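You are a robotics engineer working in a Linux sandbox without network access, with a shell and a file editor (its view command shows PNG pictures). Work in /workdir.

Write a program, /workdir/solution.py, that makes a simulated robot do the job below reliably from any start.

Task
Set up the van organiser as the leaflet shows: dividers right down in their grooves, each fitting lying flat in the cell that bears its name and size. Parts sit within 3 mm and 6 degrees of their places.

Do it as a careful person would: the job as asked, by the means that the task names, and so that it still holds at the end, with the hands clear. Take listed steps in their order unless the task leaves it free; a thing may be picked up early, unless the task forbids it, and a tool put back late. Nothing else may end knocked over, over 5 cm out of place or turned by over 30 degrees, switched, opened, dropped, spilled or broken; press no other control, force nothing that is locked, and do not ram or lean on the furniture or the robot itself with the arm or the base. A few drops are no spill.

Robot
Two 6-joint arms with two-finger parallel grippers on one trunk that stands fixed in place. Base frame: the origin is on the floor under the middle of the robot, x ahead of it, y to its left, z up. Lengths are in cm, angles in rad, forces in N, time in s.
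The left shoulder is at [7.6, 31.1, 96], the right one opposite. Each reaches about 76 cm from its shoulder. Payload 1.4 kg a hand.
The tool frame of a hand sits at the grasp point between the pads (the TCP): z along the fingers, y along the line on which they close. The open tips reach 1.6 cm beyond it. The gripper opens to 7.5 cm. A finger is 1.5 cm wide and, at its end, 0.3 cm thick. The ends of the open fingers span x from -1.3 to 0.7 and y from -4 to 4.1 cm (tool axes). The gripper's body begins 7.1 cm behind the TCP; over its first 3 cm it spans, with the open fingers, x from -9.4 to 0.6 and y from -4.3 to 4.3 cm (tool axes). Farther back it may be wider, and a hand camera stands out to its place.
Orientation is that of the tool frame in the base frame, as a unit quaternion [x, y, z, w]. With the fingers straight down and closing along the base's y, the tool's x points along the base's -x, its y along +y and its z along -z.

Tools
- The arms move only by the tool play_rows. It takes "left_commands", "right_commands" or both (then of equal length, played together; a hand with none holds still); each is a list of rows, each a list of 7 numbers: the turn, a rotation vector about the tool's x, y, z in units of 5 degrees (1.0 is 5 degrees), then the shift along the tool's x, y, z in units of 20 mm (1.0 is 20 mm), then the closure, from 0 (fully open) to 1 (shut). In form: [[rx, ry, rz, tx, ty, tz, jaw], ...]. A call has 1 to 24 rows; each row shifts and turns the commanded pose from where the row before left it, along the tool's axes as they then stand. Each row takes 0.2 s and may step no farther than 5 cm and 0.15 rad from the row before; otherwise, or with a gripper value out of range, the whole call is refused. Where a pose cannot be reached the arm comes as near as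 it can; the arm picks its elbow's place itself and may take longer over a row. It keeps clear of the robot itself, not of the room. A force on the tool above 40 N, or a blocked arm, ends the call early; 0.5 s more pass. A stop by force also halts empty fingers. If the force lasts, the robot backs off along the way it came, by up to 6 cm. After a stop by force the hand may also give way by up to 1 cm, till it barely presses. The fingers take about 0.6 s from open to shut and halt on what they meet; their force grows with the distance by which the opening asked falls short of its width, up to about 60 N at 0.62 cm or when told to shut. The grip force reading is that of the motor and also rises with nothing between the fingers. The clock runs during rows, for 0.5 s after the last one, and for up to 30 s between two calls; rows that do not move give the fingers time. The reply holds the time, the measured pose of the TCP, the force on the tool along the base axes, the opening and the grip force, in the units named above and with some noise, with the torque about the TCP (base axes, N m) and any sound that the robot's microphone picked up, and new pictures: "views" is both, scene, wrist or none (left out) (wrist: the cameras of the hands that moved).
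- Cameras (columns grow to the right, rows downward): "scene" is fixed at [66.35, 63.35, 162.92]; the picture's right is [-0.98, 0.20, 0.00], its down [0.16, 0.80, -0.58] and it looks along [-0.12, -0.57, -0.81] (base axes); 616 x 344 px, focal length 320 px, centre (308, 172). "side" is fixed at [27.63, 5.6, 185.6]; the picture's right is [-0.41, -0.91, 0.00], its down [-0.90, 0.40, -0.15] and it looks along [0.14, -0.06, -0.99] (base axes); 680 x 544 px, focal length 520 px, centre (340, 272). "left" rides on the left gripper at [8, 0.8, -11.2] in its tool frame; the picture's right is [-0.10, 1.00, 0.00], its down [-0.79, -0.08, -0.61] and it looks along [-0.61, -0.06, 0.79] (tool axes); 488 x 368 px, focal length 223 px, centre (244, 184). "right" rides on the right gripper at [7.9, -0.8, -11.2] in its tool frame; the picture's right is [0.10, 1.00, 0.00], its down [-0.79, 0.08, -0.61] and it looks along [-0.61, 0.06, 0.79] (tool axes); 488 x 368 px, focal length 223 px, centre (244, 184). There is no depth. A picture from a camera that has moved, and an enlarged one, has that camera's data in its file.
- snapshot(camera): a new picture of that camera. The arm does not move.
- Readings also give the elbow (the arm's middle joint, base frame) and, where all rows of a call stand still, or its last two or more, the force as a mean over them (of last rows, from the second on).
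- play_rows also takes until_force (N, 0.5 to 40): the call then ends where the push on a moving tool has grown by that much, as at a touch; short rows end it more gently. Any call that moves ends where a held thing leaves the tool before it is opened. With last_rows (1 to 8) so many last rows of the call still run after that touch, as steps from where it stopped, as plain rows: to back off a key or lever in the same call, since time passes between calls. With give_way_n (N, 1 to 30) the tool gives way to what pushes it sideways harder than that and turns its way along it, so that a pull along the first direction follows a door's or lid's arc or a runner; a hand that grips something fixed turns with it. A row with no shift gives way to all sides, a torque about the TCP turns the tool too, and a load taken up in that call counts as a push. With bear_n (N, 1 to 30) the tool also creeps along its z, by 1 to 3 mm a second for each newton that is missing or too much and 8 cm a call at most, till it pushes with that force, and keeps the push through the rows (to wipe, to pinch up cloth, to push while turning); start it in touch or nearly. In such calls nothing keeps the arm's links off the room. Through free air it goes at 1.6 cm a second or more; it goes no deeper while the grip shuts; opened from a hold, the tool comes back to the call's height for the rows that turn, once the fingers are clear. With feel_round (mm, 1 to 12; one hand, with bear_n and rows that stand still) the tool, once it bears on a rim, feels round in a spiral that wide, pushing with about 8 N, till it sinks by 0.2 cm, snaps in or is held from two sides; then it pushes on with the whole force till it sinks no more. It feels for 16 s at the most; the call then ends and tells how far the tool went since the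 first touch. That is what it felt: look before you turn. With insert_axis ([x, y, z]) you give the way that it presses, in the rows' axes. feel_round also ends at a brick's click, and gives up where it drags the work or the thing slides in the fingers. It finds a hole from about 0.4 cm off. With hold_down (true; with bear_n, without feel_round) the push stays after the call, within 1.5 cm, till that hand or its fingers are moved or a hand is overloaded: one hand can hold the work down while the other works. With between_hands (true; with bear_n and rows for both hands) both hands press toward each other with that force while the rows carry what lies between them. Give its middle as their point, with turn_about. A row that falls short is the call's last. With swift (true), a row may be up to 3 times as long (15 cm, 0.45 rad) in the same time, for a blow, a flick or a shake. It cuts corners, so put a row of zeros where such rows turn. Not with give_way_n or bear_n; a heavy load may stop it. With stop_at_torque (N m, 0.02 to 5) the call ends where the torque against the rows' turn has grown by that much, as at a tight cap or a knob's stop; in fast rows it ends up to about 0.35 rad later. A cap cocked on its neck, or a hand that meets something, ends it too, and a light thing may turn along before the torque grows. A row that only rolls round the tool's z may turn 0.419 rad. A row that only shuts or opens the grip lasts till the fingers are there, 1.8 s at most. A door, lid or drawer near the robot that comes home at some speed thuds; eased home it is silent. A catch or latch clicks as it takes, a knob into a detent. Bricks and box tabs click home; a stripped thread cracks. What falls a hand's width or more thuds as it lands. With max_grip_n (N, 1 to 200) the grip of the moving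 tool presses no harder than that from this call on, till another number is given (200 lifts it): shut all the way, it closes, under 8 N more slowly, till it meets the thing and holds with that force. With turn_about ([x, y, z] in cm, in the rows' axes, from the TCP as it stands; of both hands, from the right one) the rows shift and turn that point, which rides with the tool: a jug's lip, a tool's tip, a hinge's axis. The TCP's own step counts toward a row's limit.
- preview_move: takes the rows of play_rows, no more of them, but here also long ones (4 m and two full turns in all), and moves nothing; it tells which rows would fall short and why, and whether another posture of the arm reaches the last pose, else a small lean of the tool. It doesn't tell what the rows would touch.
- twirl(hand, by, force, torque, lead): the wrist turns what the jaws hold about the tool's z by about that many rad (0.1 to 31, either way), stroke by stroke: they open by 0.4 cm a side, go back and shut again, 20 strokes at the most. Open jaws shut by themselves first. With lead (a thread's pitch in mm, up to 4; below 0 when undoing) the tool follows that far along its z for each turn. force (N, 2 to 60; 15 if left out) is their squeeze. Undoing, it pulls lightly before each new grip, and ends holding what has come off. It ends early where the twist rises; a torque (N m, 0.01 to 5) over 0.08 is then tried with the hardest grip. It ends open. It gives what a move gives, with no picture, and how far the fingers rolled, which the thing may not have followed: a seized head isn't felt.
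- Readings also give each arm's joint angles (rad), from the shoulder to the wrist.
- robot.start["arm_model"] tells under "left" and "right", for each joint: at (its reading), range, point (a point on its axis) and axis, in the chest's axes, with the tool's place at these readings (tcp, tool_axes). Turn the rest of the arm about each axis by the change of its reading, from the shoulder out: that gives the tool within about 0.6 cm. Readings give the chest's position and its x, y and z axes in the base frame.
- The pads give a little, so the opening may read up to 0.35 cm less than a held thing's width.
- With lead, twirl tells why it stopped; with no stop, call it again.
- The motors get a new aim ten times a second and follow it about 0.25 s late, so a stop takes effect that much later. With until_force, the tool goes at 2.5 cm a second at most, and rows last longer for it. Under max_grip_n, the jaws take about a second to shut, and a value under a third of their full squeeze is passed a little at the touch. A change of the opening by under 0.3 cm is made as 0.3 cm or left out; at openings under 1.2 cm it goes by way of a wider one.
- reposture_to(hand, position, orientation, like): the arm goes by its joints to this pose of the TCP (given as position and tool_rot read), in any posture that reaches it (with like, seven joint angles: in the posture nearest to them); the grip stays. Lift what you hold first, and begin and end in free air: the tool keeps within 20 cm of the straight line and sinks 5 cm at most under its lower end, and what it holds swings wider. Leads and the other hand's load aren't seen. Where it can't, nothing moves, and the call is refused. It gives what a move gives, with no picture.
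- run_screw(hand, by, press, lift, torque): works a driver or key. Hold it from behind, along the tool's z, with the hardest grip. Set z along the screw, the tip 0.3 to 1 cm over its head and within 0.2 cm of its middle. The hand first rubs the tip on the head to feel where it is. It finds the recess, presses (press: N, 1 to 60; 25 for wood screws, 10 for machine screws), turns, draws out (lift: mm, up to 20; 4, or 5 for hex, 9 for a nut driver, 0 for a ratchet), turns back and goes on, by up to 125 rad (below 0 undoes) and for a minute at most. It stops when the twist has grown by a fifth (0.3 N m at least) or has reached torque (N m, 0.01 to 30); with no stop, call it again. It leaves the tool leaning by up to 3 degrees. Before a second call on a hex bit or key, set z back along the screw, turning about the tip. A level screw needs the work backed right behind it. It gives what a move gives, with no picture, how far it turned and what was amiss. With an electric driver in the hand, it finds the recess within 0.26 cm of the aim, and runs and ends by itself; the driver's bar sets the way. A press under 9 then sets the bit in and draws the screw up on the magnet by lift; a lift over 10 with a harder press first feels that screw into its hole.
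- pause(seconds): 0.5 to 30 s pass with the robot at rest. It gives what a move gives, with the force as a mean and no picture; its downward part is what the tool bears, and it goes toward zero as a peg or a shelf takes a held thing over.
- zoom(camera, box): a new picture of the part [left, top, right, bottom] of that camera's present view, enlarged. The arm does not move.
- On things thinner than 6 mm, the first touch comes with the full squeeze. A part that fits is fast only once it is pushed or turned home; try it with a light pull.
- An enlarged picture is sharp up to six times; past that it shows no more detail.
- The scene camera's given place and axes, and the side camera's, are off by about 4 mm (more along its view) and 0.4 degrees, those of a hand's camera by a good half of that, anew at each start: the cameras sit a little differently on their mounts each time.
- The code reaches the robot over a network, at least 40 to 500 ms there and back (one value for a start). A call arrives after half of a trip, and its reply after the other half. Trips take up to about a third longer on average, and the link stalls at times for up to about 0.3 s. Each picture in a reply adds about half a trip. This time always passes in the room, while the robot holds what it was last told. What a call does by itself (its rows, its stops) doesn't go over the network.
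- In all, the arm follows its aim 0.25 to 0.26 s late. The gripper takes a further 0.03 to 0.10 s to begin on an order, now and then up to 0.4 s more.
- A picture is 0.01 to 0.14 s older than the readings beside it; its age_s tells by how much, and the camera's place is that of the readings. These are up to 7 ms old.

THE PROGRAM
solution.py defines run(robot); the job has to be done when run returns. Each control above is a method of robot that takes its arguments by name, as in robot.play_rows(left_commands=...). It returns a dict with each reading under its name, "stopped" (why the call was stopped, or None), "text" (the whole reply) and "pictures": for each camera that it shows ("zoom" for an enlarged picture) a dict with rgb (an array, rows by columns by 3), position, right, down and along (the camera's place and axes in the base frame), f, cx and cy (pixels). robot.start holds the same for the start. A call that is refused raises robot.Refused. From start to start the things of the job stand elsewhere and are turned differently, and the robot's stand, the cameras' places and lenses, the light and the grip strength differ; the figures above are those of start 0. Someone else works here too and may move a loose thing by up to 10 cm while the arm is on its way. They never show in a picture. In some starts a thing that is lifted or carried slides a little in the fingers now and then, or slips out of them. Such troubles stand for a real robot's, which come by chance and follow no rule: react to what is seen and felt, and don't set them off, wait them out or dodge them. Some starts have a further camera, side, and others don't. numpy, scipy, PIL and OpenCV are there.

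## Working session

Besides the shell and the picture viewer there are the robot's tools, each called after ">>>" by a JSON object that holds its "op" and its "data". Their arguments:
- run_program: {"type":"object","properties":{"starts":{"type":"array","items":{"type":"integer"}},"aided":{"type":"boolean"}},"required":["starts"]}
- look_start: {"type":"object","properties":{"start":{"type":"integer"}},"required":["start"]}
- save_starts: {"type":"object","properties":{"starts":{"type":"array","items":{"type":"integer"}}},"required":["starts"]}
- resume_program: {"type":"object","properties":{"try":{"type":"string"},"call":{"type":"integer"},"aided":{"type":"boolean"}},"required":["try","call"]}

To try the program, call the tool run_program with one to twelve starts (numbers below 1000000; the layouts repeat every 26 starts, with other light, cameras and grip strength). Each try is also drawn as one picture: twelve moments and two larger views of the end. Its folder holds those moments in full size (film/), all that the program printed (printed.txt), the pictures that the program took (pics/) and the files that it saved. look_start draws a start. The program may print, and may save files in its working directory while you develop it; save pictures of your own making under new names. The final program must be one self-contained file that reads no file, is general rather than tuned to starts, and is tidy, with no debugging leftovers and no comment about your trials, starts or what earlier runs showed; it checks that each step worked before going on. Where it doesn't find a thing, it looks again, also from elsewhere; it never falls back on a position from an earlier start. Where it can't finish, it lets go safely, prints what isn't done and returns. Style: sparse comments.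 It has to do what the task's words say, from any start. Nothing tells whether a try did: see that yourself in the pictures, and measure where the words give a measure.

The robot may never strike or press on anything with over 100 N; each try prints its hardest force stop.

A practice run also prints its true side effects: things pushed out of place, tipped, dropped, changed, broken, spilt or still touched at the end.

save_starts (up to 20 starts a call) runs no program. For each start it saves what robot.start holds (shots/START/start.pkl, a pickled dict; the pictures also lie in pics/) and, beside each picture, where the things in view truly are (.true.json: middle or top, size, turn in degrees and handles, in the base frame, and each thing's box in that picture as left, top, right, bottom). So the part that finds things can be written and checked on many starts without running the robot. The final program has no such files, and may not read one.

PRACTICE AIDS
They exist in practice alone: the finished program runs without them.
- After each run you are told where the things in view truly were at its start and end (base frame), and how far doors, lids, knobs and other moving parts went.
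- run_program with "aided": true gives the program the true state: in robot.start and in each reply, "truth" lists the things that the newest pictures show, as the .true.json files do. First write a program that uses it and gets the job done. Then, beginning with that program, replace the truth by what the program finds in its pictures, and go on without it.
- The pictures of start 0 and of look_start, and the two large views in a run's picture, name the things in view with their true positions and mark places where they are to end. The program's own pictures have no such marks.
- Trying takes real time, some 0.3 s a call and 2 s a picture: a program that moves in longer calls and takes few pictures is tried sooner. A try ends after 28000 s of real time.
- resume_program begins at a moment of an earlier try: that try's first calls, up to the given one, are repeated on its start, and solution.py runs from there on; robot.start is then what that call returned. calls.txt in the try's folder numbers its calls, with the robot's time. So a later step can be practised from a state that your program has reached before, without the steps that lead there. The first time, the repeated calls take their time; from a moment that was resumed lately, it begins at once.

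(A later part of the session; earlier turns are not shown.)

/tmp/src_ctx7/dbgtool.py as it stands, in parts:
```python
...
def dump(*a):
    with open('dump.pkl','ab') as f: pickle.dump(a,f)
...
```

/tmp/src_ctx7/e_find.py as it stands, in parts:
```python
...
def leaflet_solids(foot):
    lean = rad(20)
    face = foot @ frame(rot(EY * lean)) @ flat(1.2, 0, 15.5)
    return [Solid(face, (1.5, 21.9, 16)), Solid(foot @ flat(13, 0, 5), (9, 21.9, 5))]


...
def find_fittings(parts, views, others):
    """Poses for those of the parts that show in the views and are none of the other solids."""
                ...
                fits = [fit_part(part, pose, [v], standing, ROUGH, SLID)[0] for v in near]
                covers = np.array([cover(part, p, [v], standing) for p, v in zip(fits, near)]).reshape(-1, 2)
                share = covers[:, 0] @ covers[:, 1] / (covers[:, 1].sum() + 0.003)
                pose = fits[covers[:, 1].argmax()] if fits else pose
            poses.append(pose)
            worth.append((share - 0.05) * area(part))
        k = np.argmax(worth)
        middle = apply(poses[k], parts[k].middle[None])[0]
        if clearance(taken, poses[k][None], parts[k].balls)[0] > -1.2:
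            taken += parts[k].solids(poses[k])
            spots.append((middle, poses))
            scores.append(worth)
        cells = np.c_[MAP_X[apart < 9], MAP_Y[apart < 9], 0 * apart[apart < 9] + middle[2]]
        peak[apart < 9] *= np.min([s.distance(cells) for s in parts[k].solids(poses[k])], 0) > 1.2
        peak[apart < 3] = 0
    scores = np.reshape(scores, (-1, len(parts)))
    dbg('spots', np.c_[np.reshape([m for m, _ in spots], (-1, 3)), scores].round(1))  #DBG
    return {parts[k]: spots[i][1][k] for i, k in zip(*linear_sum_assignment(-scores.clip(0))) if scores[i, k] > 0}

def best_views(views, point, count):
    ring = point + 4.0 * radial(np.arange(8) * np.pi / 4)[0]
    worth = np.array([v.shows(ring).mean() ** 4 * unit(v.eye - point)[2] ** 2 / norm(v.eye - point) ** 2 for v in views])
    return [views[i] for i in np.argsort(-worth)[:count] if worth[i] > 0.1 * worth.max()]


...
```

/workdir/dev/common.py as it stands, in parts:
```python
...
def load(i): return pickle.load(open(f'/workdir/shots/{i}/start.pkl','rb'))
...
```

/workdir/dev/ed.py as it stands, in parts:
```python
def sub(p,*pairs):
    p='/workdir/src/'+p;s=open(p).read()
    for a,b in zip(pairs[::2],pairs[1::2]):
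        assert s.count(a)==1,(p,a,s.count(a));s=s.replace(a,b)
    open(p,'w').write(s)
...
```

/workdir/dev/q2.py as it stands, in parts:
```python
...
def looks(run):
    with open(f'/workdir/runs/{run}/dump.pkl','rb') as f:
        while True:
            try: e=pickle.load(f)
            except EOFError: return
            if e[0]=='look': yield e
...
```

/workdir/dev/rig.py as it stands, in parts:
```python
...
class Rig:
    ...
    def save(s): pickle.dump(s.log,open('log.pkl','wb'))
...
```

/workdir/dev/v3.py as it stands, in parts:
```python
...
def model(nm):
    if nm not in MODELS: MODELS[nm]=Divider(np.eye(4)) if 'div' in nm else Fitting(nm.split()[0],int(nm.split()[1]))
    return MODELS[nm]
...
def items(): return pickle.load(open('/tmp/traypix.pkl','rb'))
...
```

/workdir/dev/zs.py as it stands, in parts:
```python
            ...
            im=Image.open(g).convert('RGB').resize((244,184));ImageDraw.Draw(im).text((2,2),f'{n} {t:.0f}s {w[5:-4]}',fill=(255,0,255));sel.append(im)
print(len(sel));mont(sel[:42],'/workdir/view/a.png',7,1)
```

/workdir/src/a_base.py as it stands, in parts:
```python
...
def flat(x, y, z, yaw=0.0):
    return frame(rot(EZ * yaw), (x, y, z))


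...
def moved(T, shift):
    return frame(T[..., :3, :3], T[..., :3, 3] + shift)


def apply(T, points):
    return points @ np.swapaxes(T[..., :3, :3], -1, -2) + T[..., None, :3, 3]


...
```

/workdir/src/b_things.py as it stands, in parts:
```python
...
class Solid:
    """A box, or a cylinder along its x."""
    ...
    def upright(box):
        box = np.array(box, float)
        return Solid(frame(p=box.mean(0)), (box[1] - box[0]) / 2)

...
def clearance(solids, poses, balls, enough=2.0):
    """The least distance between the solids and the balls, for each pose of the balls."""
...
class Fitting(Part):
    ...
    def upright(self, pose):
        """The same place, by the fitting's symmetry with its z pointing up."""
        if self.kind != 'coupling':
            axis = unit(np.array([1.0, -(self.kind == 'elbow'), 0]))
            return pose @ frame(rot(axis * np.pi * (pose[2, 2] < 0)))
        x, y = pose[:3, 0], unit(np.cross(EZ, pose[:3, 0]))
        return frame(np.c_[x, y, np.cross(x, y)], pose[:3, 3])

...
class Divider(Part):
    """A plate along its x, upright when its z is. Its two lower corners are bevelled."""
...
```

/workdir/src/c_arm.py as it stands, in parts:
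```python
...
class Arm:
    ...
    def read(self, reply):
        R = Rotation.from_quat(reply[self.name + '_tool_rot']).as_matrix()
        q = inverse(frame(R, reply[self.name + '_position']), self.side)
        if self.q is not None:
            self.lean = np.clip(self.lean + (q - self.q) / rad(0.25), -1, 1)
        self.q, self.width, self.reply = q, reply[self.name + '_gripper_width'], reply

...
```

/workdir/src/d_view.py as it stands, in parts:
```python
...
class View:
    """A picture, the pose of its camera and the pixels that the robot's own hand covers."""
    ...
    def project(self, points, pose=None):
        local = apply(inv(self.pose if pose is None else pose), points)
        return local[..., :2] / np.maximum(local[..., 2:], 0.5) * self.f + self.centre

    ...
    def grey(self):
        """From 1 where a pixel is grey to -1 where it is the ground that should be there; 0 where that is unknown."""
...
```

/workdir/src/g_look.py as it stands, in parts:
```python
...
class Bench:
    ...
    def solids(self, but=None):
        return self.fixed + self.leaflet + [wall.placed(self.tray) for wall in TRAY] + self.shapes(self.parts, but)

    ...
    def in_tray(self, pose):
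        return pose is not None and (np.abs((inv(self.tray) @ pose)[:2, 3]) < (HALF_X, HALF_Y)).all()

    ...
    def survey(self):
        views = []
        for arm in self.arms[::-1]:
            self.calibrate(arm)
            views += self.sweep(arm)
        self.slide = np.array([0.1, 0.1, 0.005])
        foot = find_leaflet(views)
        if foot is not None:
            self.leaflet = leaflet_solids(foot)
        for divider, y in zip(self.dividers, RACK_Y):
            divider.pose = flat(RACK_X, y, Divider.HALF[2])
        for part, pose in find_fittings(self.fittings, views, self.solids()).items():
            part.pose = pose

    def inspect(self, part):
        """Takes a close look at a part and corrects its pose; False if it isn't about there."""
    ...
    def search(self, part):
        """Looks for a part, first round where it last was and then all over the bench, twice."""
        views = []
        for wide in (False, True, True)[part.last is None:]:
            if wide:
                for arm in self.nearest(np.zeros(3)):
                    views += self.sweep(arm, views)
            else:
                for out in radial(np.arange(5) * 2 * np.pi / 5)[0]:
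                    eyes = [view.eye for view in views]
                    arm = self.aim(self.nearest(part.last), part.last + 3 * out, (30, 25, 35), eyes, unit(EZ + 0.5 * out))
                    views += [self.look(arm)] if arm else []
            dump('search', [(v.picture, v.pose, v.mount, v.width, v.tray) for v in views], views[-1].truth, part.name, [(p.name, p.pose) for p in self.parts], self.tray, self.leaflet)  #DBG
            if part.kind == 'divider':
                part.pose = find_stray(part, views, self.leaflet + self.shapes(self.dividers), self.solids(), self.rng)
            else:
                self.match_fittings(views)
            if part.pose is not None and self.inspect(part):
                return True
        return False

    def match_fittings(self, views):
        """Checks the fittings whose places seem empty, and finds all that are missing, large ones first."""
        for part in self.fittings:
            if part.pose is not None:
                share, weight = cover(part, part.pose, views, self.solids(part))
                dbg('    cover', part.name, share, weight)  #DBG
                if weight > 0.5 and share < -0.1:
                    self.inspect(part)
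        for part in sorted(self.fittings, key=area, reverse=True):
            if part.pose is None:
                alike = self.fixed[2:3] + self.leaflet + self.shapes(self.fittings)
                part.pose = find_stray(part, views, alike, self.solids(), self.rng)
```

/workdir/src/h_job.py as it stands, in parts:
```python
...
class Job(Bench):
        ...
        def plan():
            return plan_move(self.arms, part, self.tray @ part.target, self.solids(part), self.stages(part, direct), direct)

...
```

```bash
cd /workdir && cat src/b_things.py && cat dev/build.py && cat dev/ed.py && cat dev/wrap.py | head -120; df -h /workdir /tmp
```

```text
from a_base import *  #DEV

# ---------------------------------------------------------------- the things and the hand

HALF_X, HALF_Y, RIM, FLOOR, ROW = 10.24, 18.28, 3.98, 0.4, 5.05
WALLS = np.array([[[-10.25, -18.3, 0], [-9.95, 18.3, 4]], [[9.95, -18.3, 0], [10.25, 18.3, 4]],
                  [[-0.15, -18.3, 0], [0.15, 18.3, 4]],
                  [[-10.25, 18, 0], [10.25, 18.3, 4]], [[-10.25, -18.3, 0], [10.25, -18, 4]]])
RIBS = np.array([[[x, y - 0.4, 0], [x + 0.45, y + 0.4, 3.9]] for x in (-9.95, -0.6, 0.15, 9.5) for y in range(-12, 13, 3)])
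BOARD = np.array([[-17, -42.5, -9], [15, 42.5, 0]])
TABLE = np.array([[-21.3, -56, -9], [60, 90, -1.2]])
BENCH = np.array([[-21.3, -56], [45, 50]])
NEIGHBOURS = np.array([[5.5, 47.5, -2], [60, 90, 5]])
CHOCKS = np.array([[[x - 0.2, y, -1], [x + 0.2, y + 3, 0.5]] for x, y in ((6.5, 35), (8.5, 35), (-10.6, -38), (-12.9, -38))])
TRUNK = np.array([[-40, -40, 0], [18, 40, 98]])  # with the room that the arms keep from it, in the base frame
RACK_X, RACK_Y = -8.5, 23 + 3.4 * np.arange(6)
RAILS = np.array([[[RACK_X - 3, y + d - 0.25, -1], [RACK_X + 3, y + d + 0.25, 1.2]] for y in RACK_Y for d in (-0.4, 0.4)])
WORK_AREA = np.array([55, 0, 73.2])  # the middle of the bench's top, in the base frame

# Cells of the far row as y and half width of the printed outline; the near row is its mirror image.
CELLS = {'cross': (12, 5.26), 'tee': (1.5, 3.775), 'elbow': (-7.5, 3.775), 'coupling': (-15, 2.312)}
GROOVES, SPARE_GROOVES = {1: (-12, -3, 6), -1: (-6, 3, 12)}, (9, 6, 0, -3, -9)

# A finger in the tool's frame, level by level: z, least x, most x, thickness.
FINGER = np.array([[1.6, -0.6, 0.65, 0.3], [0.75, -1.3, 0.7, 0.4], [-0.3, -2.1, 0.75, 0.55], [-1.5, -3.3, 0.8, 0.85],
                   [-2.9, -4.6, 0.85, 1.4], [-4.2, -6.3, 0.9, 2.05], [-5.3, -9.6, 0.95, 2.5], [-6.8, -9.6, 1.0, 2.5]])
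HAND_BOXES = [(-2.1, 0.75, 0.55, -0.3, 1.6), (-4.6, 0.85, 1.4, -2.9, -0.3), (-9.6, 1.0, 2.5, -7, -2.9)]
BODY_BOXES = [[[-9.8, -4.8, -25], [1, 4.8, -6.6]], [[1, -2.2, -13.4], [9.6, 2.2, -10]]]
PLAY = 0.8  # the least by which the fingers open wider than a part


def finger_corners(width, side):
    return np.array([[[x, side * (width / 2 + y), z] for x in (x0, x1) for y in (0, thick)]
                     for z, x0, x1, thick in FINGER])


def shut_hand():
    """Balls that fill the hand, as x, y, z, radius and the side of the finger that they belong to."""
    balls = [(8.1, 0, -11.5, 1.4, 0), (5.5, 0, -12, 1.0, 0), (3.7, 0, -12, 1.0, 0), (1.5, 0, -12, 1.4, 0)]
    balls += [(-4.4, 0, z, r, 0) for z, r in ((-10.5, 3.4), (-13.5, 3.6), (-17, 4.2), (-21, 4.5))]
    balls += [(x, y, -7.7, 1.3, 0) for x in np.linspace(-8.5, -0.3, 5) for y in np.linspace(-3.5, 3.5, 4)]
    for z in (1.45, 0.95, 0.4, -0.2, -0.8, -1.5, -2.2, -2.9, -3.7, -4.6, -5.6):
        x0, x1, thick = (np.interp(-z, -FINGER[:, 0], FINGER[:, k]) for k in (1, 2, 3))
        for x in np.linspace(x0 + thick / 2, x1 - thick / 2, int((x1 - x0) / (0.3 + 0.6 * thick)) + 1):
            balls += [(x, side * thick / 2, z, thick / 2, side) for side in (1, -1)]
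    return np.array(balls)


SHUT_HAND = shut_hand()


def hand_balls(width, side=0):
    balls = SHUT_HAND[:, :4] + np.multiply.outer(np.minimum(width, 7.5) / 2, np.outer(SHUT_HAND[:, 4], (0, 1, 0, 0)))
    balls[..., 0, 1] = 0.8 * side
    return balls


class Solid:
    """A box, or a cylinder along its x."""

    def __init__(self, pose, half, cylinder=False):
        self.pose, self.half, self.cylinder = pose, np.array(half, float), cylinder
        self.bounds = pose[:3, 3] + np.outer((-1, 1), np.abs(pose[:3, :3]) @ self.half)

    @staticmethod
    def upright(box):
        box = np.array(box, float)
        return Solid(frame(p=box.mean(0)), (box[1] - box[0]) / 2)

    def placed(self, T):
        return Solid(T @ self.pose, self.half, self.cylinder)

    def distance(self, points):
        d = np.abs((points - self.pose[:3, 3]) @ self.pose[:3, :3])
        d = np.c_[d[:, 0], np.hypot(d[:, 1], d[:, 2])] - self.half[:2] if self.cylinder else d - self.half
        return norm(np.maximum(d, 0), axis=1) + np.minimum(d.max(1), 0)

    def outline(self):
        """Points whose hull is the solid."""
        if self.cylinder:
            a = np.arange(16) * np.pi / 8
            points = np.c_[np.repeat([-1, 1], 16), np.tile(np.cos(a), 2), np.tile(np.sin(a), 2)]
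        else:
            points = np.array(list(itertools.product((-1, 1), repeat=3)))
        return apply(self.pose, points * self.half)


TRAY = [Solid.upright(box) for box in (*WALLS, *RIBS, [[-10, -18, 0], [10, 18, FLOOR]])]


def clearance(solids, poses, balls, enough=2.0):
    """The least distance between the solids and the balls, for each pose of the balls."""
    points = apply(poses, balls[..., :3])
    shape = points.shape[:2]
    points, radius = points.reshape(-1, 3), np.broadcast_to(balls[..., 3], shape).ravel()
    least = np.full(len(points), enough, float)
    low, high = (points - (radius + enough)[:, None]).T.copy(), (points + (radius + enough)[:, None]).T.copy()
    span = low.min(1, initial=np.inf), high.max(1, initial=-np.inf)
    for solid in solids:
        (x0, y0, _), (x1, y1, top) = solid.bounds
        if (solid.bounds[1] > span[0]).all() and (solid.bounds[0] < span[1]).all():
            near = np.nonzero((low[2] < top) & (low[0] < x1) & (high[0] > x0) & (low[1] < y1) & (high[1] > y0))[0]
            least[near] = np.minimum(least[near], solid.distance(points[near]) - radius[near])
    return least.reshape(shape).min(1)


def hand_clearance(solids, tools, widths, side=0, enough=2.0):
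    """The same for the hand, at each of many poses and openings."""
    batches = [np.s_[i:i + 1000] for i in range(0, len(tools), 1000)]
    return np.concatenate([[]] + [clearance(solids, tools[i], hand_balls(widths[i], side), enough) for i in batches])


def ray_meets(solids, points, way, steps):
    probes = (points[:, None] + steps[:, None] * way[:, None]).reshape(-1, 3)
    return np.min([s.distance(probes) for s in solids], 0).reshape(len(points), len(steps)).min(1) < -0.02


class Grasps:
    """Poses of the tool on a part, the way out of each, the width held and a cost.

    skew is the turn that the shutting fingers give the part; genes are the numbers that a grasp was made from.
    """

    def __init__(self, pose, away, width, cost, skew=0.0, genes=None):
        self.pose, self.away, self.width, self.cost, self.skew = pose, away, width, cost, skew + 0 * width
        self.genes = width if genes is None else genes

    @property
    def span(self):
        return self.width / np.cos(self.skew) + 1.6 * np.abs(np.tan(self.skew))

    def __getitem__(self, i):
        return Grasps(*[values[i] for values in vars(self).values()])

    def __add__(self, other):
        return Grasps(*map(np.concatenate, zip(vars(self).values(), vars(other).values())))


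def tool_turn(yaw, pitch, roll=0.0):
    return rot(np.multiply.outer(roll, EX)) @ rot(np.multiply.outer(yaw, EZ)) @ rot(np.multiply.outer(pitch, -EY)) @ DOWN


def grid(*axes):
    return np.array(list(itertools.product(*axes)), float).T


class Part:
    """What is known of a part, and what has been tried with it."""

    def __init__(self, target):
        self.target, self.pose = target, None
        self.last = None  # where it was before it went missing
        self.eyes = []  # from where it has been looked at
        self.failed = []  # hands and grasps that did not work
        self.detours = 0  # how often in a row it was set down short of its target
        self.hemmed_in = False


class Fitting(Part):
    """A press fitting. Its origin is where its arms meet; they lie in its xy plane."""

    ARMS = {'cross': (0, 90, 180, 270), 'tee': (0, 90, 270), 'elbow': (0, 270), 'coupling': (0, 180)}
    PROOF = 0.5  # the least share of agreement with a picture that counts as having found it
    RING = {'cross': 2.285, 'tee': 2.085, 'elbow': 2.04, 'coupling': 1.135}  # how far out a sleeve's dark line lies
    # Ranges of a grasp's genes: which arm, which way round, whether by the ends, pitch, roll, distance from the end, depth,
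    # skew, and the shift aside by which a finger wedges a coupling off a wall.
    PLAIN = np.array([[0, 0, 0, -0.6, -0.62, 0.55, 0.2, 0, 0], [0.999, 1, 1, 1.36, 0.62, 1.9, 0.8, 0, 0]])
    BOLD = np.array([[0, 0, 0, -0.6, -0.62, 0.55, 0.15, -0.9, -0.9], [0.999, 1, 1, 1.36, 0.62, 2.1, 0.8, 0.9, 0.9]])

    def __init__(self, kind, size):
        self.kind, self.size, self.name = kind, size, f'{kind} {size}'
        self.radius, self.waist, length = (1.298, 1.13, 1.667) if size == 22 else (0.965, 0.85, 1.512)
        self.ring = self.RING[kind]
        self.sleeve = self.ring - 0.66, self.ring + length
        self.reach = self.sleeve[1] + 0.15
        self.arms = rot(np.outer(rad(self.ARMS[kind]), EZ))
        tips = self.arms[:, :, 0] * self.reach
        self.middle = (np.maximum(tips.max(0), self.radius) + np.minimum(tips.min(0), -self.radius)) / 2
        self.balls = np.array([[*(s * arm[:, 0]), self.radius + 0.1] for arm in self.arms
                               for s in np.linspace(0.3, self.reach - 0.6, 4)])
        self.points = np.array([arm @ (s, y * self.waist, z * self.waist) for arm in self.arms
                                for s in np.linspace(0.6, self.reach - 0.2, 5) for y, z in ((1, 0), (0, 1), (-1, 0), (0, -1))])
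        self.turns = frame(self.arms if kind == 'cross' else self.arms[:1])
        if kind == 'coupling':
            self.turns = frame(np.array([arm @ rot(EX * a) for arm in self.arms for a in rad((0, -22.5, 22.5))]))
        row = 1 if size == 22 else -1
        super().__init__(moved(flat(row * ROW, row * CELLS[kind][0], FLOOR + self.radius), -self.middle))
        self.grasps = self.sample_grasps(np.random.default_rng(0))

    def solids(self, pose):
        solids = []
        for arm in self.arms:
            start = 0.3 if self.kind == 'elbow' else 0
            for a, b, r in ((self.sleeve[0] - 0.12, self.sleeve[1], self.radius), (start, self.reach, self.waist)):
                solids.append(Solid(pose @ frame(arm, arm[:, 0] * (a + b) / 2), ((b - a) / 2, r, r), True))
        if self.kind == 'elbow':
            solids.append(Solid(pose @ flat(0.25, -0.25, 0, rad(45)), (0.6, self.waist, self.waist), True))
        return solids

    def edges(self, pose, eye):
        """Visible edge points, with direction, outward side and kind: 0 outline, 1 step, 2 dark line."""
        rows = []
        (inner, outer), r = self.sleeve, self.radius
        for arm in pose[:3, :3] @ self.arms:
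            axis, origin = arm[:, 0], pose[:3, 3]
            across = (eye - origin) - dot(eye - origin, axis) * axis
            front, side = unit(across), unit(np.cross(axis, across))
            limb = np.arccos(min(0.9, r / norm(across)))
            for s, a in itertools.product(np.linspace(inner + 0.25, outer - 0.15, 8), (limb, -limb)):
                n = front * np.cos(a) + side * np.sin(a)
                rows.append(np.r_[origin + s * axis + r * n, axis, n, 0])
            open_end = dot(eye - origin - outer * axis, axis) > 0
            for a in np.linspace(-np.pi, np.pi, 30, endpoint=False):
                n, along = front * np.cos(a) + side * np.sin(a), side * np.cos(a) - front * np.sin(a)
                facing = abs(a) < limb
                if facing or open_end:
                    rows.append(np.r_[origin + outer * axis + r * n, along, axis + 0.3 * n * (not facing), facing and open_end])
                if abs(a) < limb - 0.3:
                    rows.append(np.r_[origin + self.ring * axis + r * n, along, axis, 2])
        rows = np.array(rows)
        solids, way = self.solids(pose), unit(eye - rows[:, :3])
        hidden = ray_meets(solids, rows[:, :3], way, np.arange(0.3, 8, 0.4))
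        backed = ray_meets(solids, rows[:, :3] + 0.2 * rows[:, 6:9], -way, np.arange(-0.4, 8, 0.4))
        rows[(rows[:, 9] == 0) & backed, 9] = 1
        rows = rows[~hidden]
        return rows[:, :3], rows[:, 3:6], rows[:, 6:9], rows[:, 9]

    @staticmethod
    def colour(view):
        return view.grey

    def upright(self, pose):
        """The same place, by the fitting's symmetry with its z pointing up."""
        if self.kind != 'coupling':
            axis = unit(np.array([1.0, -(self.kind == 'elbow'), 0]))
            return pose @ frame(rot(axis * np.pi * (pose[2, 2] < 0)))
        x, y = pose[:3, 0], unit(np.cross(EZ, pose[:3, 0]))
        return frame(np.c_[x, y, np.cross(x, y)], pose[:3, 3])

    def sample_grasps(self, rng, count=9000, bold=False):
        genes = rng.uniform(*(self.BOLD if bold else self.PLAIN), (count, 9))
        genes[:, 4] = rng.normal(0, 0.25, count)
        genes[:, 7:] *= rng.integers(2, size=(count, 2))
        return self.make_grasps(genes)

    def make_grasps(self, genes):
        """Across a sleeve or, for some, along an arm from its end to the end or the back opposite."""
        genes = genes.clip(*self.BOLD)
        which, flip, end, pitch, roll, back, depth, skew, aside = genes.T.copy()
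        k, end = (which * len(self.arms)).astype(int), (end < 0.25) & (self.kind != 'cross')
        roll[end], skew[end], aside[end | (self.kind != 'coupling')] = 0.35 * roll[end], 0, 0
        arms = self.arms[np.where(end & (self.kind != 'elbow'), 0, k)]
        behind = self.reach if self.kind == 'coupling' else self.waist
        point = arms[:, :, 0] * np.where(end, (self.reach - behind) / 2, self.reach - back)[:, None]
        if self.kind == 'elbow':
            point[end] += 0.5 * self.arms[1 - k[end], :, 0]
        width = np.where(end, self.reach + behind, 2 * self.radius)
        cost = np.where(end, 2.5 + 1.5 * (self.kind == 'elbow') + 50 * roll ** 2, 5 * roll ** 2 + 3 * (back - 1.3) ** 2)
        cost += (pitch - 0.1) ** 2 + 6 * (depth - 0.65) ** 2 + 7 * skew ** 2 + 4 * aside ** 2
        cost += 0.15 * norm(point - self.arms[:, :, 0].mean(0) * self.reach * 0.55, axis=1)
        arms = arms @ rot(np.outer(skew + end * np.pi / 2, EZ))
        R, away = arms @ tool_turn(np.pi * flip.round(), pitch, roll), (arms @ rot(np.outer(roll, EX)))[:, :, 2]
        depth += (width / 2 - self.radius) * np.abs(np.sin(roll)) - 0.5 * np.abs(np.sin(pitch))
        grasps = Grasps(frame(R, point - away * depth[:, None] - 1.5 * R[:, :, 2]), away, width, cost, skew, genes)
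        room = hand_clearance(self.solids(np.eye(4)), grasps.pose, grasps.span + PLAY)
        grasps.cost += 2 * np.exp(-np.maximum(room, 0) / 0.12)
        grasps.pose = moved(grasps.pose, aside[:, None] * R[:, :, 1])
        return grasps[room > 0.08]


class Divider(Part):
    """A plate along its x, upright when its z is. Its two lower corners are bevelled."""

    HALF = np.array([4.85, 0.1, 1.8])
    PROOF = 0.6
    name, kind = 'divider', 'divider'
    middle = np.zeros(3)
    turns = frame(rot([[0, 0, 0], [0, 0, np.pi]]))
    balls = np.array([[x, 0, z, 0.5] for x in np.linspace(-4.5, 4.5, 9) for z in (-1.4, 0, 1.4)])
    points = grid(np.linspace(-4.65, 4.65, 10), [0], np.linspace(-1.6, 1.6, 4)).T

    def __init__(self, target):
        super().__init__(target)
        self.grasps = self.by_faces(0, np.arange(-3, 3.1, 1), np.arange(-10, 51, 4))
        self.makeshift = self.by_edges()
        for side in range(4):
            self.makeshift += self.by_faces(side, (-3, -2, 2, 3) if side % 2 == 0 else (-0.8, 0, 0.8), np.arange(-50, 51, 10))

    def by_faces(self, side, places, pitches):
        """Grasps over one edge; side 0 is the top."""
        flip, pitch, x = grid((0, np.pi), rad(pitches), places)
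        R, turn = tool_turn(flip, pitch), frame(rot(EY * side * np.pi / 2))
        tip = np.c_[x, 0 * x, 0 * x + self.HALF[0 if side % 2 else 2] - 1.25]
        cost = (pitch - 0.15) ** 2 + 0.06 * x ** 2
        return Grasps(turn @ frame(R, tip - 1.6 * R[:, :, 2]), np.tile(turn[:3, 2], (len(x), 1)), 0 * x + 0.2, cost)

    def by_edges(self):
        """Grasps with the very tips on the two long edges, for a plate that lies on its face."""
        face, flip, pitch, x = grid((1, -1), (0, np.pi), rad(np.arange(-30, 46, 5)), np.arange(-3.5, 3.6, 0.5))
        R, turn = tool_turn(flip, pitch), frame(rot(np.outer(face, EX) * np.pi / 2))
        tip = np.c_[x, 0 * x, 0.05 + 0.62 * np.abs(np.sin(pitch))]
        cost = 1 + 8 * pitch ** 2 + 0.4 * (np.abs(x) - 1.8) ** 2
        return Grasps(turn @ frame(R, tip - 1.6 * R[:, :, 2]), turn[:, :3, 2], 0 * x + 2 * self.HALF[2], cost)

    def solids(self, pose):
        return [Solid(pose, self.HALF)]

    def edges(self, pose, eye):
        """Points of the outline (kind 0) and of the corners between lit faces (1), with direction and outward side."""
        rows, local = [], apply(inv(pose), eye[None])[0]
        for k, a, b in itertools.product(range(3), (1, -1), (1, -1)):
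            along, u, v = np.roll(np.eye(3), -k, 0) * [[1], [a], [b]]
            facing = [local @ n > abs(n) @ self.HALF for n in (u, v)]
            if any(facing) and (k == 1 or not all(facing)):
                for s in np.linspace(-1, 1, (14, 2, 5)[k]) * (0.88, 0.4, 0.72)[k]:
                    rows.append(np.r_[(s * along + u + v) * self.HALF, along, u + v * (not all(facing)), all(facing)])
        rows, R = np.array(rows), pose[:3, :3]
        return apply(pose, rows[:, :3]), rows[:, 3:6] @ R.T, rows[:, 6:9] @ R.T, rows[:, 9]

    @staticmethod
    def colour(view):
        return view.yellow

    @staticmethod
    def upright(pose):
        return pose @ frame(rot(EX * np.pi * (pose[2, 2] < -0.9)))


def groove(row, y):
    return flat(row * ROW, y, FLOOR + Divider.HALF[2])


SEATS = np.array([groove(row, y) @ turn for row in (1, -1) for y in range(-12, 13, 3) for turn in Divider.turns])

import sys,re
if len(sys.argv)>1 and sys.argv[1]=='dev':
    open('/workdir/solution.py','w').write("import sys; sys.path[:0]=['/workdir/src','/workdir/dev']\nfrom wrap import *\n");sys.exit()
out=''
for m in 'a_base b_things c_arm d_view e_find f_plan g_look h_job'.split():
    lines=[l for l in open(f'/workdir/src/{m}.py').read().split('\n') if not l.rstrip().endswith(('#DEV','#DBG'))]
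    out+='\n'.join(lines).strip('\n')+'\n\n\n'
out=re.sub(r'\n{4,}','\n\n\n',out).rstrip('\n')+'\n'
dest=sys.argv[1] if len(sys.argv)>1 else '/workdir/solution.py'
open(dest,'w').write(out)
compile(out,dest,'exec');print(len(out.split('\n')),'lines')
def sub(p,*pairs):
    p='/workdir/src/'+p;s=open(p).read()
    for a,b in zip(pairs[::2],pairs[1::2]):
        assert s.count(a)==1,(p,a,s.count(a));s=s.replace(a,b)
    open(p,'w').write(s)
def cut(p,a,b,new):
    p='/workdir/src/'+p;s=open(p).read();i=s.index(a);j=s.index(b,i+1) if b else len(s)
    open(p,'w').write(s[:i]+new+s[j:])
import sys,builtins,os; sys.path[:0]=['/workdir/src','/workdir/dev']
from dbgtool import *
from h_job import *
S={'n':0,'o':None}
def tname(f): return 'yellow divider' if f.kind=='divider' else ('large ' if f.size==22 else 'small ')+f.kind
def terr(f,P,T):
    if not T or S['o'] is None: return ''
    m=apply(P,f.middle[None])[0];ts=[t for t in T if t['name']==tname(f)]
    if not ts: return 'not in truth'
    t=min(ts,key=lambda t:norm(np.array(t['centre'])-S['o']-m));c=m-(np.array(t['centre'])-S['o']);tr=[u for u in T if u['name']=='van organiser'];J=S['job'];w=''
    if tr and J.in_tray(P): dt=J.tray[:2,3]-(np.array(tr[0]['centre'])-S['o'])[:2];w=' tray %s %.1f/%.0f'%((dt*10).round(1),np.degrees(np.arctan2(J.tray[1,0],J.tray[0,0])),tr[0]['yaw']+90)
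    per={'cross':90,'coupling':180,'divider':180}.get(f.kind,360)
    R=P[:3,:3]@rot(-EZ*np.pi/2*(f.kind in('tee','elbow','divider')))
    y=(np.degrees(np.arctan2(R[1,0],R[0,0]))-t['yaw']+per/2)%per-per/2
    return 'ERR %s yaw %.1f tilt %.0f/%s'%((c*10).round(1),y,np.degrees(abs(np.arcsin(P[2,0])) if f.kind=='coupling' else np.arccos(min(1,P[2,2]))),t['tilt'])+w
def note(tag,v,f,P,share,others):
    S['n']+=1;d=untwist(inv(f.pose)@P)*[10,10,10,57,57,57]
    dbg('   ',S['n'],tag,f.name,'%.2f'%share,'d',d.round(1),terr(f,P,v.truth))
    im=v.rgb.copy()
    for Q,col in ((f.pose,(0,0,255)),(P,(255,0,0))):
        pts,uv,n,k=edges_in_view(v,f.edges(Q,v.eye),others)
        for u in uv: cv2.circle(im,tuple(int(x) for x in (u-.5)*8),7,col,-1,cv2.LINE_AA,3)
    cv2.putText(im,'%d %s %s %.2f'%(S['n'],tag,f.name,share),(4,16),0,.55,(255,255,255),2)
    os.makedirs('n',exist_ok=True);Image.fromarray(im.clip(0,255).astype(np.uint8)).save('n/%03d.jpg'%S['n'],quality=88)
    dump('note',v.picture,v.pose,v.mount,v.width,v.truth,S['n'],tag,f.name,f.pose,P,share,[(p.name,p.pose) for p in S['job'].parts if p is not f])
builtins.note=note
_i=Job.__init__
def init(self,robot):
    _i(self,robot);S['job']=self
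    o=inv(self.arms[0].model.base0)[:3,3];S['o']=np.array([round((o[0]-1.3)/5)*5+1.3,round((o[1]-2)/5)*5+2,73.2])
    dv=[t for t in robot.start.get('truth',[]) if 'div' in t['name']]
    if dv: S['o'][0]=dv[0]['centre'][0]+8.5;S['o'][1]=min([(t['centre'][1]-y for t in dv[:1] for y in RACK_Y)][0],key=lambda y:abs(y-S['o'][1]))
    dbg('origin',S['o'],o)
Job.__init__=init
def truly(job,arm):
    T=arm.reply.get('truth')
    if not T or not arm.load: return ''
    arm.carry();return terr(arm.load,arm.load.pose,T)
builtins.truly=truly

LAST={}
def watch_truth(T):
    """Logs things that moved without being held."""
    if not T: return
    J=S['job'];held=[tname(a.load) for a in J.arms if a.load]
    for name in {t['name'] for t in T}:
        ts=[t for t in T if t['name']==name]
        if 'div' in name: continue
        c=np.array(ts[0]['centre'])
        if name in LAST and name not in held and norm(c-LAST[name][0])>0.35 and not LAST[name][1]: dbg('MOVED',name,LAST[name][0]-S['o'],'->',c-S['o'],ts[0].get('tilt'),ts[0].get('yaw'))
        LAST[name]=c,name in held
builtins.watch_truth=watch_truth
import h_job
h_job.PATIENCE=3400
_d=builtins.dbg
def dbg2(*a):
    _d(*a)
    if str(a[0]).startswith('TROUBLE'):
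        S['t']=S.get('t',0)+1
        if S['t']>16: h_job.PATIENCE=0
builtins.dbg=dbg2

import json
if os.path.exists('/workdir/dev/inject.py'): exec(open('/workdir/dev/inject.py').read())
Filesystem      Size  Used Avail Use% Mounted on
/dev/vda        252G   27G   55G  33% /
/dev/vda        252G   27G   55G  33% /
```

```bash
cd /workdir && cat > dev/w1.py <<'E'
from v3 import *
import glob,os,re
def stream(run):
    with open(f'/workdir/runs/{run}/dump.pkl','rb') as f:
        while True:
            try: yield pickle.load(f)
            except EOFError: return
out={}
for p in sorted(glob.glob('/workdir/runs/02[679]_*')+glob.glob('/workdir/runs/033_*')):
    run=os.path.basename(p)
    if not os.path.exists(p+'/dump.pkl'): continue
    L=open(p+'/log.txt').read().split('\n')
    try: k=[i for i,l in enumerate(L) if l.startswith('leaflet')][0]
    except IndexError: continue
    n=sum(l.startswith('      look') for l in L[:k]);looks=[]
    for d in stream(run):
        if d[0]=='look': looks.append(d)
        if len(looks)==n: break
    o=np.array(re.match(r'origin \[(.*?)\]',L[0])[1].split(),float)
    T={}
    for d in looks:
        for t in d[8] or []: T[t['name']]=np.array(t['centre'])-o
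    V=[]
    for a in ('right','left'): V+=[(d[5],d[7],d[11],d[4]) for d in looks if d[1]==a][-6:]
    out[run]=V,T,[float(x) for x in L[k].split()[2:]]
    print(run,n,len(T),flush=True)
pickle.dump(out,open('/tmp/surveys.pkl','wb'))
E
python3 dev/w1.py | tail -50
cat > dev/w2.py <<'E'
from v3 import *
import builtins,e_find
S=pickle.load(open('/tmp/surveys.pkl','rb'));last=[]
builtins.dbg=lambda *a:last.append(a)
parts=[model(f'{k} {s}') for s in (22,15) for k in CELLS]
def tname(f): return ('large ' if f.size==22 else 'small ')+f.kind
def setup(run):
    V,T,lf=S[run];views=[View(p,g,m,w) for p,g,m,w in V]
    others=[Solid.upright(b) for b in (BOARD,TABLE,NEIGHBOURS,*RAILS,*CHOCKS)]+list(TRAY)+leaflet_solids(flat(lf[0],lf[1],-1.2,rad(lf[2])))+[Solid(flat(RACK_X,y,1.8),Divider.HALF) for y in RACK_Y]
    return views,others,T
if __name__=='__main__':
  for run in S:
    if sys.argv[1:] and not any(a in run for a in sys.argv[1:]): continue
    views,others,T=setup(run)
    F=find_fittings(parts,views,others);bad=[]
    for p in parts:
        if tname(p) not in T: bad.append(p.name+' ?');continue
        if p not in F: bad.append(p.name+' none');continue
        e=apply(F[p],p.middle[None])[0]-T[tname(p)]
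        if norm(e[:2])>1.5: bad.append(f'{p.name} {e.round(1)}')
    print(run,len(last[-1][1]),bad,flush=True)
    if bad: print(last[-1][1])
E
time python3 dev/w2.py 033_start153
```

```text
026_start0 24 13
026_start11 24 15
026_start2 24 15
026_start39 24 13
026_start4 24 15
026_start48 24 13
026_start49 24 13
026_start5 24 14
026_start6 24 14
026_start9 24 13
027_start29 24 14
027_start33 24 14
027_start38 24 15
027_start40 24 14
027_start41 24 15
027_start42 24 15
027_start43 24 14
027_start44 24 14
027_start45 24 15
027_start46 24 14
027_start50 24 14
027_start65 24 13
029_start111 24 14
029_start125 24 14
029_start132 24 15
029_start133 24 15
029_start134 24 15
029_start135 24 13
029_start136 24 14
029_start139 24 14
029_start142 24 14
029_start143 24 13
029_start146 24 15
029_start152 24 14
033_start133 24 15
033_start146 24 15
033_start153 24 13
033_start154 24 14
033_start155 24 13
033_start156 24 14
033_start157 24 15
033_start163 24 13
033_start164 24 15
033_start167 24 15
033_start170 24 14
033_start171 24 15
033_start153 8 []
real	0m22.236s
user	0m18.426s
sys	0m1.179s
```

```bash
cd /workdir && cat > dev/w3.py <<'E'
from w2 import *
views,others,T=setup('033_start153')
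F=find_fittings(parts,views,others);print(last[-1][1])
c=T['small coupling'];print(c)
ims=[]
for v in best_views(views,c,4):
    u=v.project(c[None])[0].astype(int);s=np.s_[max(0,u[1]-40):max(0,u[1]-40)+80,max(0,u[0]-50):max(0,u[0]-50)+100]
    a=v.rgb[s];g=np.repeat((v.grey[s][...,None]+1)*127,3,-1)
    ims.append(cv2.resize(np.vstack([a,g]),(400,640),interpolation=cv2.INTER_NEAREST))
Image.fromarray(np.hstack(ims).clip(0,255).astype(np.uint8)).save('/workdir/view/a.png')
E
python3 dev/w3.py
```

```text
[[-16.2 -27.7   1.2  29.2  22.5  16.   13.4  23.9  17.6  12.2  -0.5]
 [ -2.8 -41.9   1.1  17.   22.1  16.7  13.2  16.7  17.7  12.3   9.2]
 [ -0.8 -25.8   1.   10.7  11.    9.3   8.4  20.4  16.   11.4   9.2]
 [ 14.8  34.2   0.9  -1.8   3.8  12.9   8.2  -1.3   7.1  12.5   8.6]
 [  8.  -28.6   1.   -1.8   7.1   7.2   6.6   7.   14.5  10.4   8.3]
 [-11.4 -42.6   0.7  -1.8  -1.4   8.3  12.7  -1.3  -1.    8.1   9.2]
 [ 18.3 -31.1  -0.2  -1.8  -1.4   7.2   4.5  -1.3  -1.   12.1   5.5]
 [  6.2  28.2   1.   -1.8  -1.4  -1.   -0.8  -1.3  -1.   -0.7   3.1]]
[ 6.1 28.3  1. ]
```

View /workdir/view/a.png

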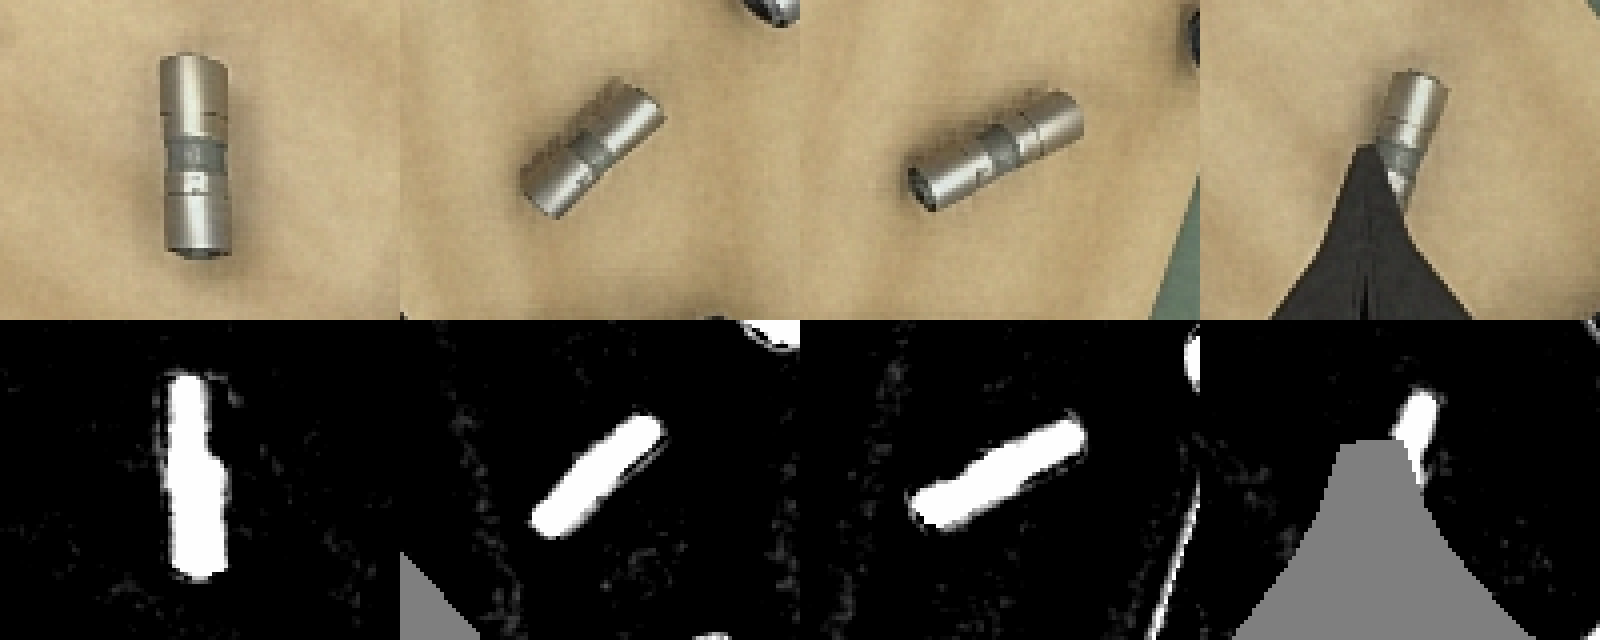

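```bash
cd /workdir && python3 - <<'E'
import sys;sys.path.insert(0,'dev')
from ed import *
sub('e_find.py',"""        if clearance(taken, poses[k][None], parts[k].balls)[0] > -1.2:
            taken += parts[k].solids(poses[k])
""","""        plan = moved(poses[k], -middle[2] * EZ)
        if clearance(taken, plan[None], parts[k].balls)[0] > -1.2:
            taken += parts[k].solids(plan)
""")
sub('g_look.py',"""        for wide in (False, True, True)[part.last is None:]:
            if wide:
""","""        for effort in range(part.last is None, 3):
            if effort:
""","""                self.match_fittings(views)
""","""                self.match_fittings(views, afresh=effort == 2)
""","""    def match_fittings(self, views):
        \"\"\"Checks the fittings whose places seem empty, and finds all that are missing, large ones first.\"\"\"
""","""    def sort_out(self, views):
        \"\"\"Tells anew which is which among the fittings outside the tray.\"\"\"
        loose = [part for part in self.fittings if not self.in_tray(part.pose)]
        for part in loose:
            part.pose = None
        for part, pose in find_fittings(loose, views, self.solids()).items():
            part.pose = pose

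    def match_fittings(self, views, afresh):
        \"\"\"Checks the fittings whose places seem empty, and finds all that are missing, large ones first.\"\"\"
        if afresh:
            self.sort_out(views)
""","""        for part, pose in find_fittings(self.fittings, views, self.solids()).items():
            part.pose = pose

    def inspect(""","""        self.sort_out(views)

    def inspect(""")
E
(python3 dev/w2.py 026 027 > /tmp/w2a.txt 2>&1 &) ; sed -n 520,640p runs/033_start157/log.txt | cut -c1-170
```

```text
      look left [ 0.86  0.66 -0.37] [151 151 233 233] 
    155 inspect coupling 15 0.84 d [-1.  -0.3 -0.   0.  -0.   0.5] ERR [ 0.3  1.1 -0.4] yaw -0.3 tilt 0/0 tray [0.2 0.9] 0.2/0
DONE coupling 15 1 2220.4
ROUND
      look right [-0.18  1.51  0.29] [ 76  76 160 161] 
      look right [0.02 0.49 0.35] [ 97  98 159 161] 
    156 inspect divider 0.82 d [ 0.4  0.5  0.4 -0.2 -0.1  0.1] ERR [ 0.6 -0.3  0.4] yaw 0.4 tilt 0/0 tray [ 0.1 -0.1] 0.3/0
    157 inspect divider 0.82 d [ 0.4  0.5  0.4 -0.2 -0.1  0.1] ERR [ 0.6 -0.3  0.4] yaw 0.4 tilt 0/0 tray [ 0.1 -0.1] 0.3/0
DONE divider 0 2244.4
      look right [-0.36  0.28 -0.41] [152 152 220 221] 
      look right [ 0.21 -0.1   0.22] [199 203 272 277] 
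    158 inspect divider 0.56 d [-0.4 -0.1  0.8  0.  -0.  -0.1] ERR [ 0.4 -0.   0.8] yaw 0.2 tilt 0/0 tray [ 0.2 -0.2] 0.3/0
    159 inspect divider 0.56 d [-0.4 -0.1  0.8  0.  -0.  -0.1] ERR [ 0.4 -0.   0.8] yaw 0.2 tilt 0/0 tray [ 0.2 -0.2] 0.3/0
      look right [ 0.31 -0.16  0.02] [272 287 421 440] 
      look right [ 0.41 -0.7  -0.47] [228 259 374 405] 
      look right [ 0.3   1.33 -0.23] [ 66  86 125 185] 
      look right [-0.11 -0.74  0.57] [119 146 246 275] 
      look right [ 0.33 -0.7  -0.02] [ 90 119 236 279] 
    stray divider [ 8.  -3.   2.6] 0.038 [ 6.   -4.1   3.77]
    stray divider [ 2.5 -3.   2.6] 0.037 [ 5.69 -4.29  4.  ]
    stray divider [ 5.5 -7.5  5. ] 0.036 [ 5.54 -4.36  4.11]
    stray divider [5.  1.5 0.2] 0.026 [ 6.01 -3.78  3.3 ]
      look right [-0.16  0.42  0.52] [122 142 272 299] 
      look right no tray [ 4  8 51 60] 
      look right no tray [0 0 0 0] 
      look right no tray [ 27  31  95 100] 
      look right no tray [0 0 0 0] 
      look right [-0.37  0.29  0.36] [226 241 347 362] 
      look left [0.24 0.5  0.08] [137 149 296 322] 
      look left no tray [0 0 0 0] 
      look left no tray [0 0 0 0] 
      look left [-0.12  0.65 -1.7 ] [ 56  56 105 105] 
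      look left no tray [0 0 0 0] 
      look left [ 0.34  0.44 -0.03] [199 209 306 316] 
    stray divider [ 8.  -3.   2.6] -0.036 [ 5.21 -3.07  2.75]
    stray divider [ 3.  -3.   3.2] -0.038 [ 4.34 -2.66  3.52]
    stray divider [-2.  -3.   3.2] -0.057 [-0.65  1.46  8.47]
    stray divider [13.  -3.   2.6] -0.014 [ 5.   -2.98  2.86]
      look left [ 0.78 -0.31  0.76] [100 125 230 261] 
      look left no tray [ 10  22 184 217] 
      look left no tray [0 0 0 0] 
      look left no tray [ 0  0 68 68] 
      look left no tray [0 0 0 0] 
      look left [-0.29  0.24  0.1 ] [254 259 362 367] 
      look right [-1.9  -0.53  0.79] [ 59  85 216 275] 
      look right no tray [ 15  25 115 138] 
      look right no tray [0 0 0 0] 
      look right no tray [ 41  65 125 150] 
      look right no tray [0 0 0 0] 
      look right [0.55 1.13 0.13] [220 241 340 361] 
    stray divider [ 8.  -3.   2.6] -0.001 [ 5.05 -2.79  3.22]
    stray divider [ 3.  -3.   3.2] 0.006 [ 5.07 -3.07  2.78]
    stray divider [13.  -3.   2.6] -0.004 [ 5.21 -3.03  2.97]
    stray divider [-2.  -3.   3.2] -0.046 [ 4.79 -2.83  3.37]
DONE divider 0 2480.3
      look right [-0.2   0.4  -1.99] [109 119 183 196] 
      look right [ 0.33 -0.08  0.39] [183 183 261 261] 
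    160 inspect divider 0.67 d [-0.1  0.1  0.3 -0.   0.1  0.1] ERR [-1.   0.6  0.3] yaw 0.3 tilt 0/0 tray [-0.2  0.3] 0.2/0
    161 inspect divider 0.67 d [-0.1  0.1  0.3 -0.   0.1  0.1] ERR [-1.   0.6  0.3] yaw 0.3 tilt 0/0 tray [-0.2  0.3] 0.2/0
DONE divider 0 2517.6
      look right [ 0.11  0.87 -0.98] [178 183 248 253] 
      look right [-0.66 -0.36  0.19] [116 131 182 198] 
    162 inspect divider 0.76 d [ 0.5 -0.5 -1.4 -0.8 -3.2  0.6] ERR [ 1.3 -0.4 -1.4] yaw 0.8 tilt 3/0 tray [0.  0.4] 0.3/0
    163 inspect divider 0.76 d [ 0.5 -0.5 -1.4 -0.8 -3.2  0.6] ERR [ 1.3 -0.4 -1.4] yaw 0.8 tilt 3/0 tray [0.  0.4] 0.3/0
DONE divider 0 2530.4
      look right [ 0.74  0.29 -0.38] [217 217 326 328] 
      look right [-0.94 -0.01 -0.05] [135 135 231 231] 
    164 inspect divider 0.75 d [ 0.1 -2.7  0.8 -7.9  0.1 -0.1] ERR [-0.7 -2.8  0.8] yaw 0.1 tilt 8/0 tray [-0.1  0.2] 0.2/0
    165 inspect divider 0.75 d [ 0.1 -2.7  0.8 -7.9  0.1 -0.1] ERR [-0.7 -2.8  0.8] yaw 0.1 tilt 8/0 tray [-0.1  0.2] 0.2/0
DONE divider 0 2544.1
      look left [-0.39 -0.06 -0.62] [149 149 241 241] 
      look left [ 0.08  0.45 -0.34] [139 139 230 230] 
    166 inspect divider 0.59 d [-0.9 -0.6 -0.2  0.2  1.8 -0.8] ERR [-0.1 -0.7 -0.2] yaw -0.7 tilt 2/0 tray [-0.3  0.1] 0.2/0
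    167 inspect divider 0.59 d [-0.9 -0.6 -0.2  0.2  1.8 -0.8] ERR [-0.1 -0.7 -0.2] yaw -0.7 tilt 2/0 tray [-0.3  0.1] 0.2/0
      look left [-0.36 -0.95 -0.4 ] [193 193 285 285] 
      look left [ 0.01  0.4  -1.25] [ 71 101 150 180] 
      look left no tray [ 56  90 243 294] 
      look left [-0.74 -0.8  -0.21] [112 133 178 255] 
      look left [ 0.64  0.52 -0.24] [176 229 263 316] 
    stray divider [ 7.5 -3.   2.6] 0.222 [ 5.78 -2.5   3.44]
    stray divider [10.5 -7.  -0.4] 0.202 [ 7.85 -4.14  2.47]
    stray divider [3.5 0.  5. ] 0.225 [ 6.55 -3.07  3.14]
    stray divider [-3.  12.   2.6] 0.012 [-4.8  11.83  3.53]
      look left [-1.41 -0.97 -0.09] [173 184 335 347] 
      look left no tray [0 0 0 0] 
      look left no tray [0 0 0 0] 
      look left no tray [0 0 0 0] 
      look left no tray [0 0 0 0] 
      look left [-0.01  0.3   0.05] [250 257 369 376] 
      look right [-1.14 -0.13 -0.28] [123 155 236 312] 
      look right no tray [0 0 0 0] 
      look right no tray [0 0 0 0] 
      look right [-0.49  0.41 -0.08] [ 50  71 141 163] 
      look right no tray [0 0 0 0] 
      look right [ 1.23 -0.26  0.63] [193 217 265 289] 
    stray divider [ 7.  -3.   2.6] 0.212 [ 4.54 -4.13  4.68]
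    stray divider [ 2.  -3.   2.6] 0.208 [ 4.52 -4.07  4.59]
    stray divider [-7.5 12.   3.2] -0.127 [-7.2  10.45  6.09]
    stray divider [12.  -3.   2.6] 0.242 [ 4.38 -3.63  3.93]
      look right [-0.33  1.41  0.37] [100 123 212 273] 
      look right no tray [ 10  25 164 220] 
      look right no tray [0 0 0 0] 
      look right [-0.01 -0.22 -0.56] [ 49  71 142 164] 
      look right no tray [0 0 0 0] 
      look right [ 0.38 -0.16  0.47] [219 240 341 362] 
      look left [0.93 0.45 0.23] [ 96 112 275 300] 
      look left no tray [  4  18 179 223] 
      look left no tray [0 0 0 0] 
      look left no tray [0 0 0 0] 
      look left no tray [0 0 0 0] 
      look left [-0.08 -0.01  0.24] [246 253 360 367] 
    stray divider [ 7.5 -3.   2.6] 0.065 [ 5.07 -2.69  3.54]
    stray divider [ 2.5 -3.   3.2] 0.065 [ 5.14 -2.71  3.58]
    stray divider [-3.  12.   3.2] -0.102 [-4.91 12.15  2.74]
    stray divider [-8.  12.   3.2] -0.106 [-4.91 12.22  2.81]
DONE divider 0 2778.1
      look left [-0.32 -0.59 -0.38] [126 148 202 227] 
    168 inspect cross 22 0.80 d [ 0.4 -0.4  0.  -0.  -0.  -0. ] ERR [ 0.1 -0.4 -0. ] yaw 0.1 tilt 0/0 tray [-0.   0.4] 0.1/0
DONE cross 22 0 2802.1
      look left no tray [ 64  97 159 194] 
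    169 inspect tee 22 0.91 d [-0.4 -0.2 -0.   0.   0.   0.2] ERR [-0.7  0.4 -0. ] yaw 0.2 tilt 0/0 tray [-0.   0.4] 0.1/0
```

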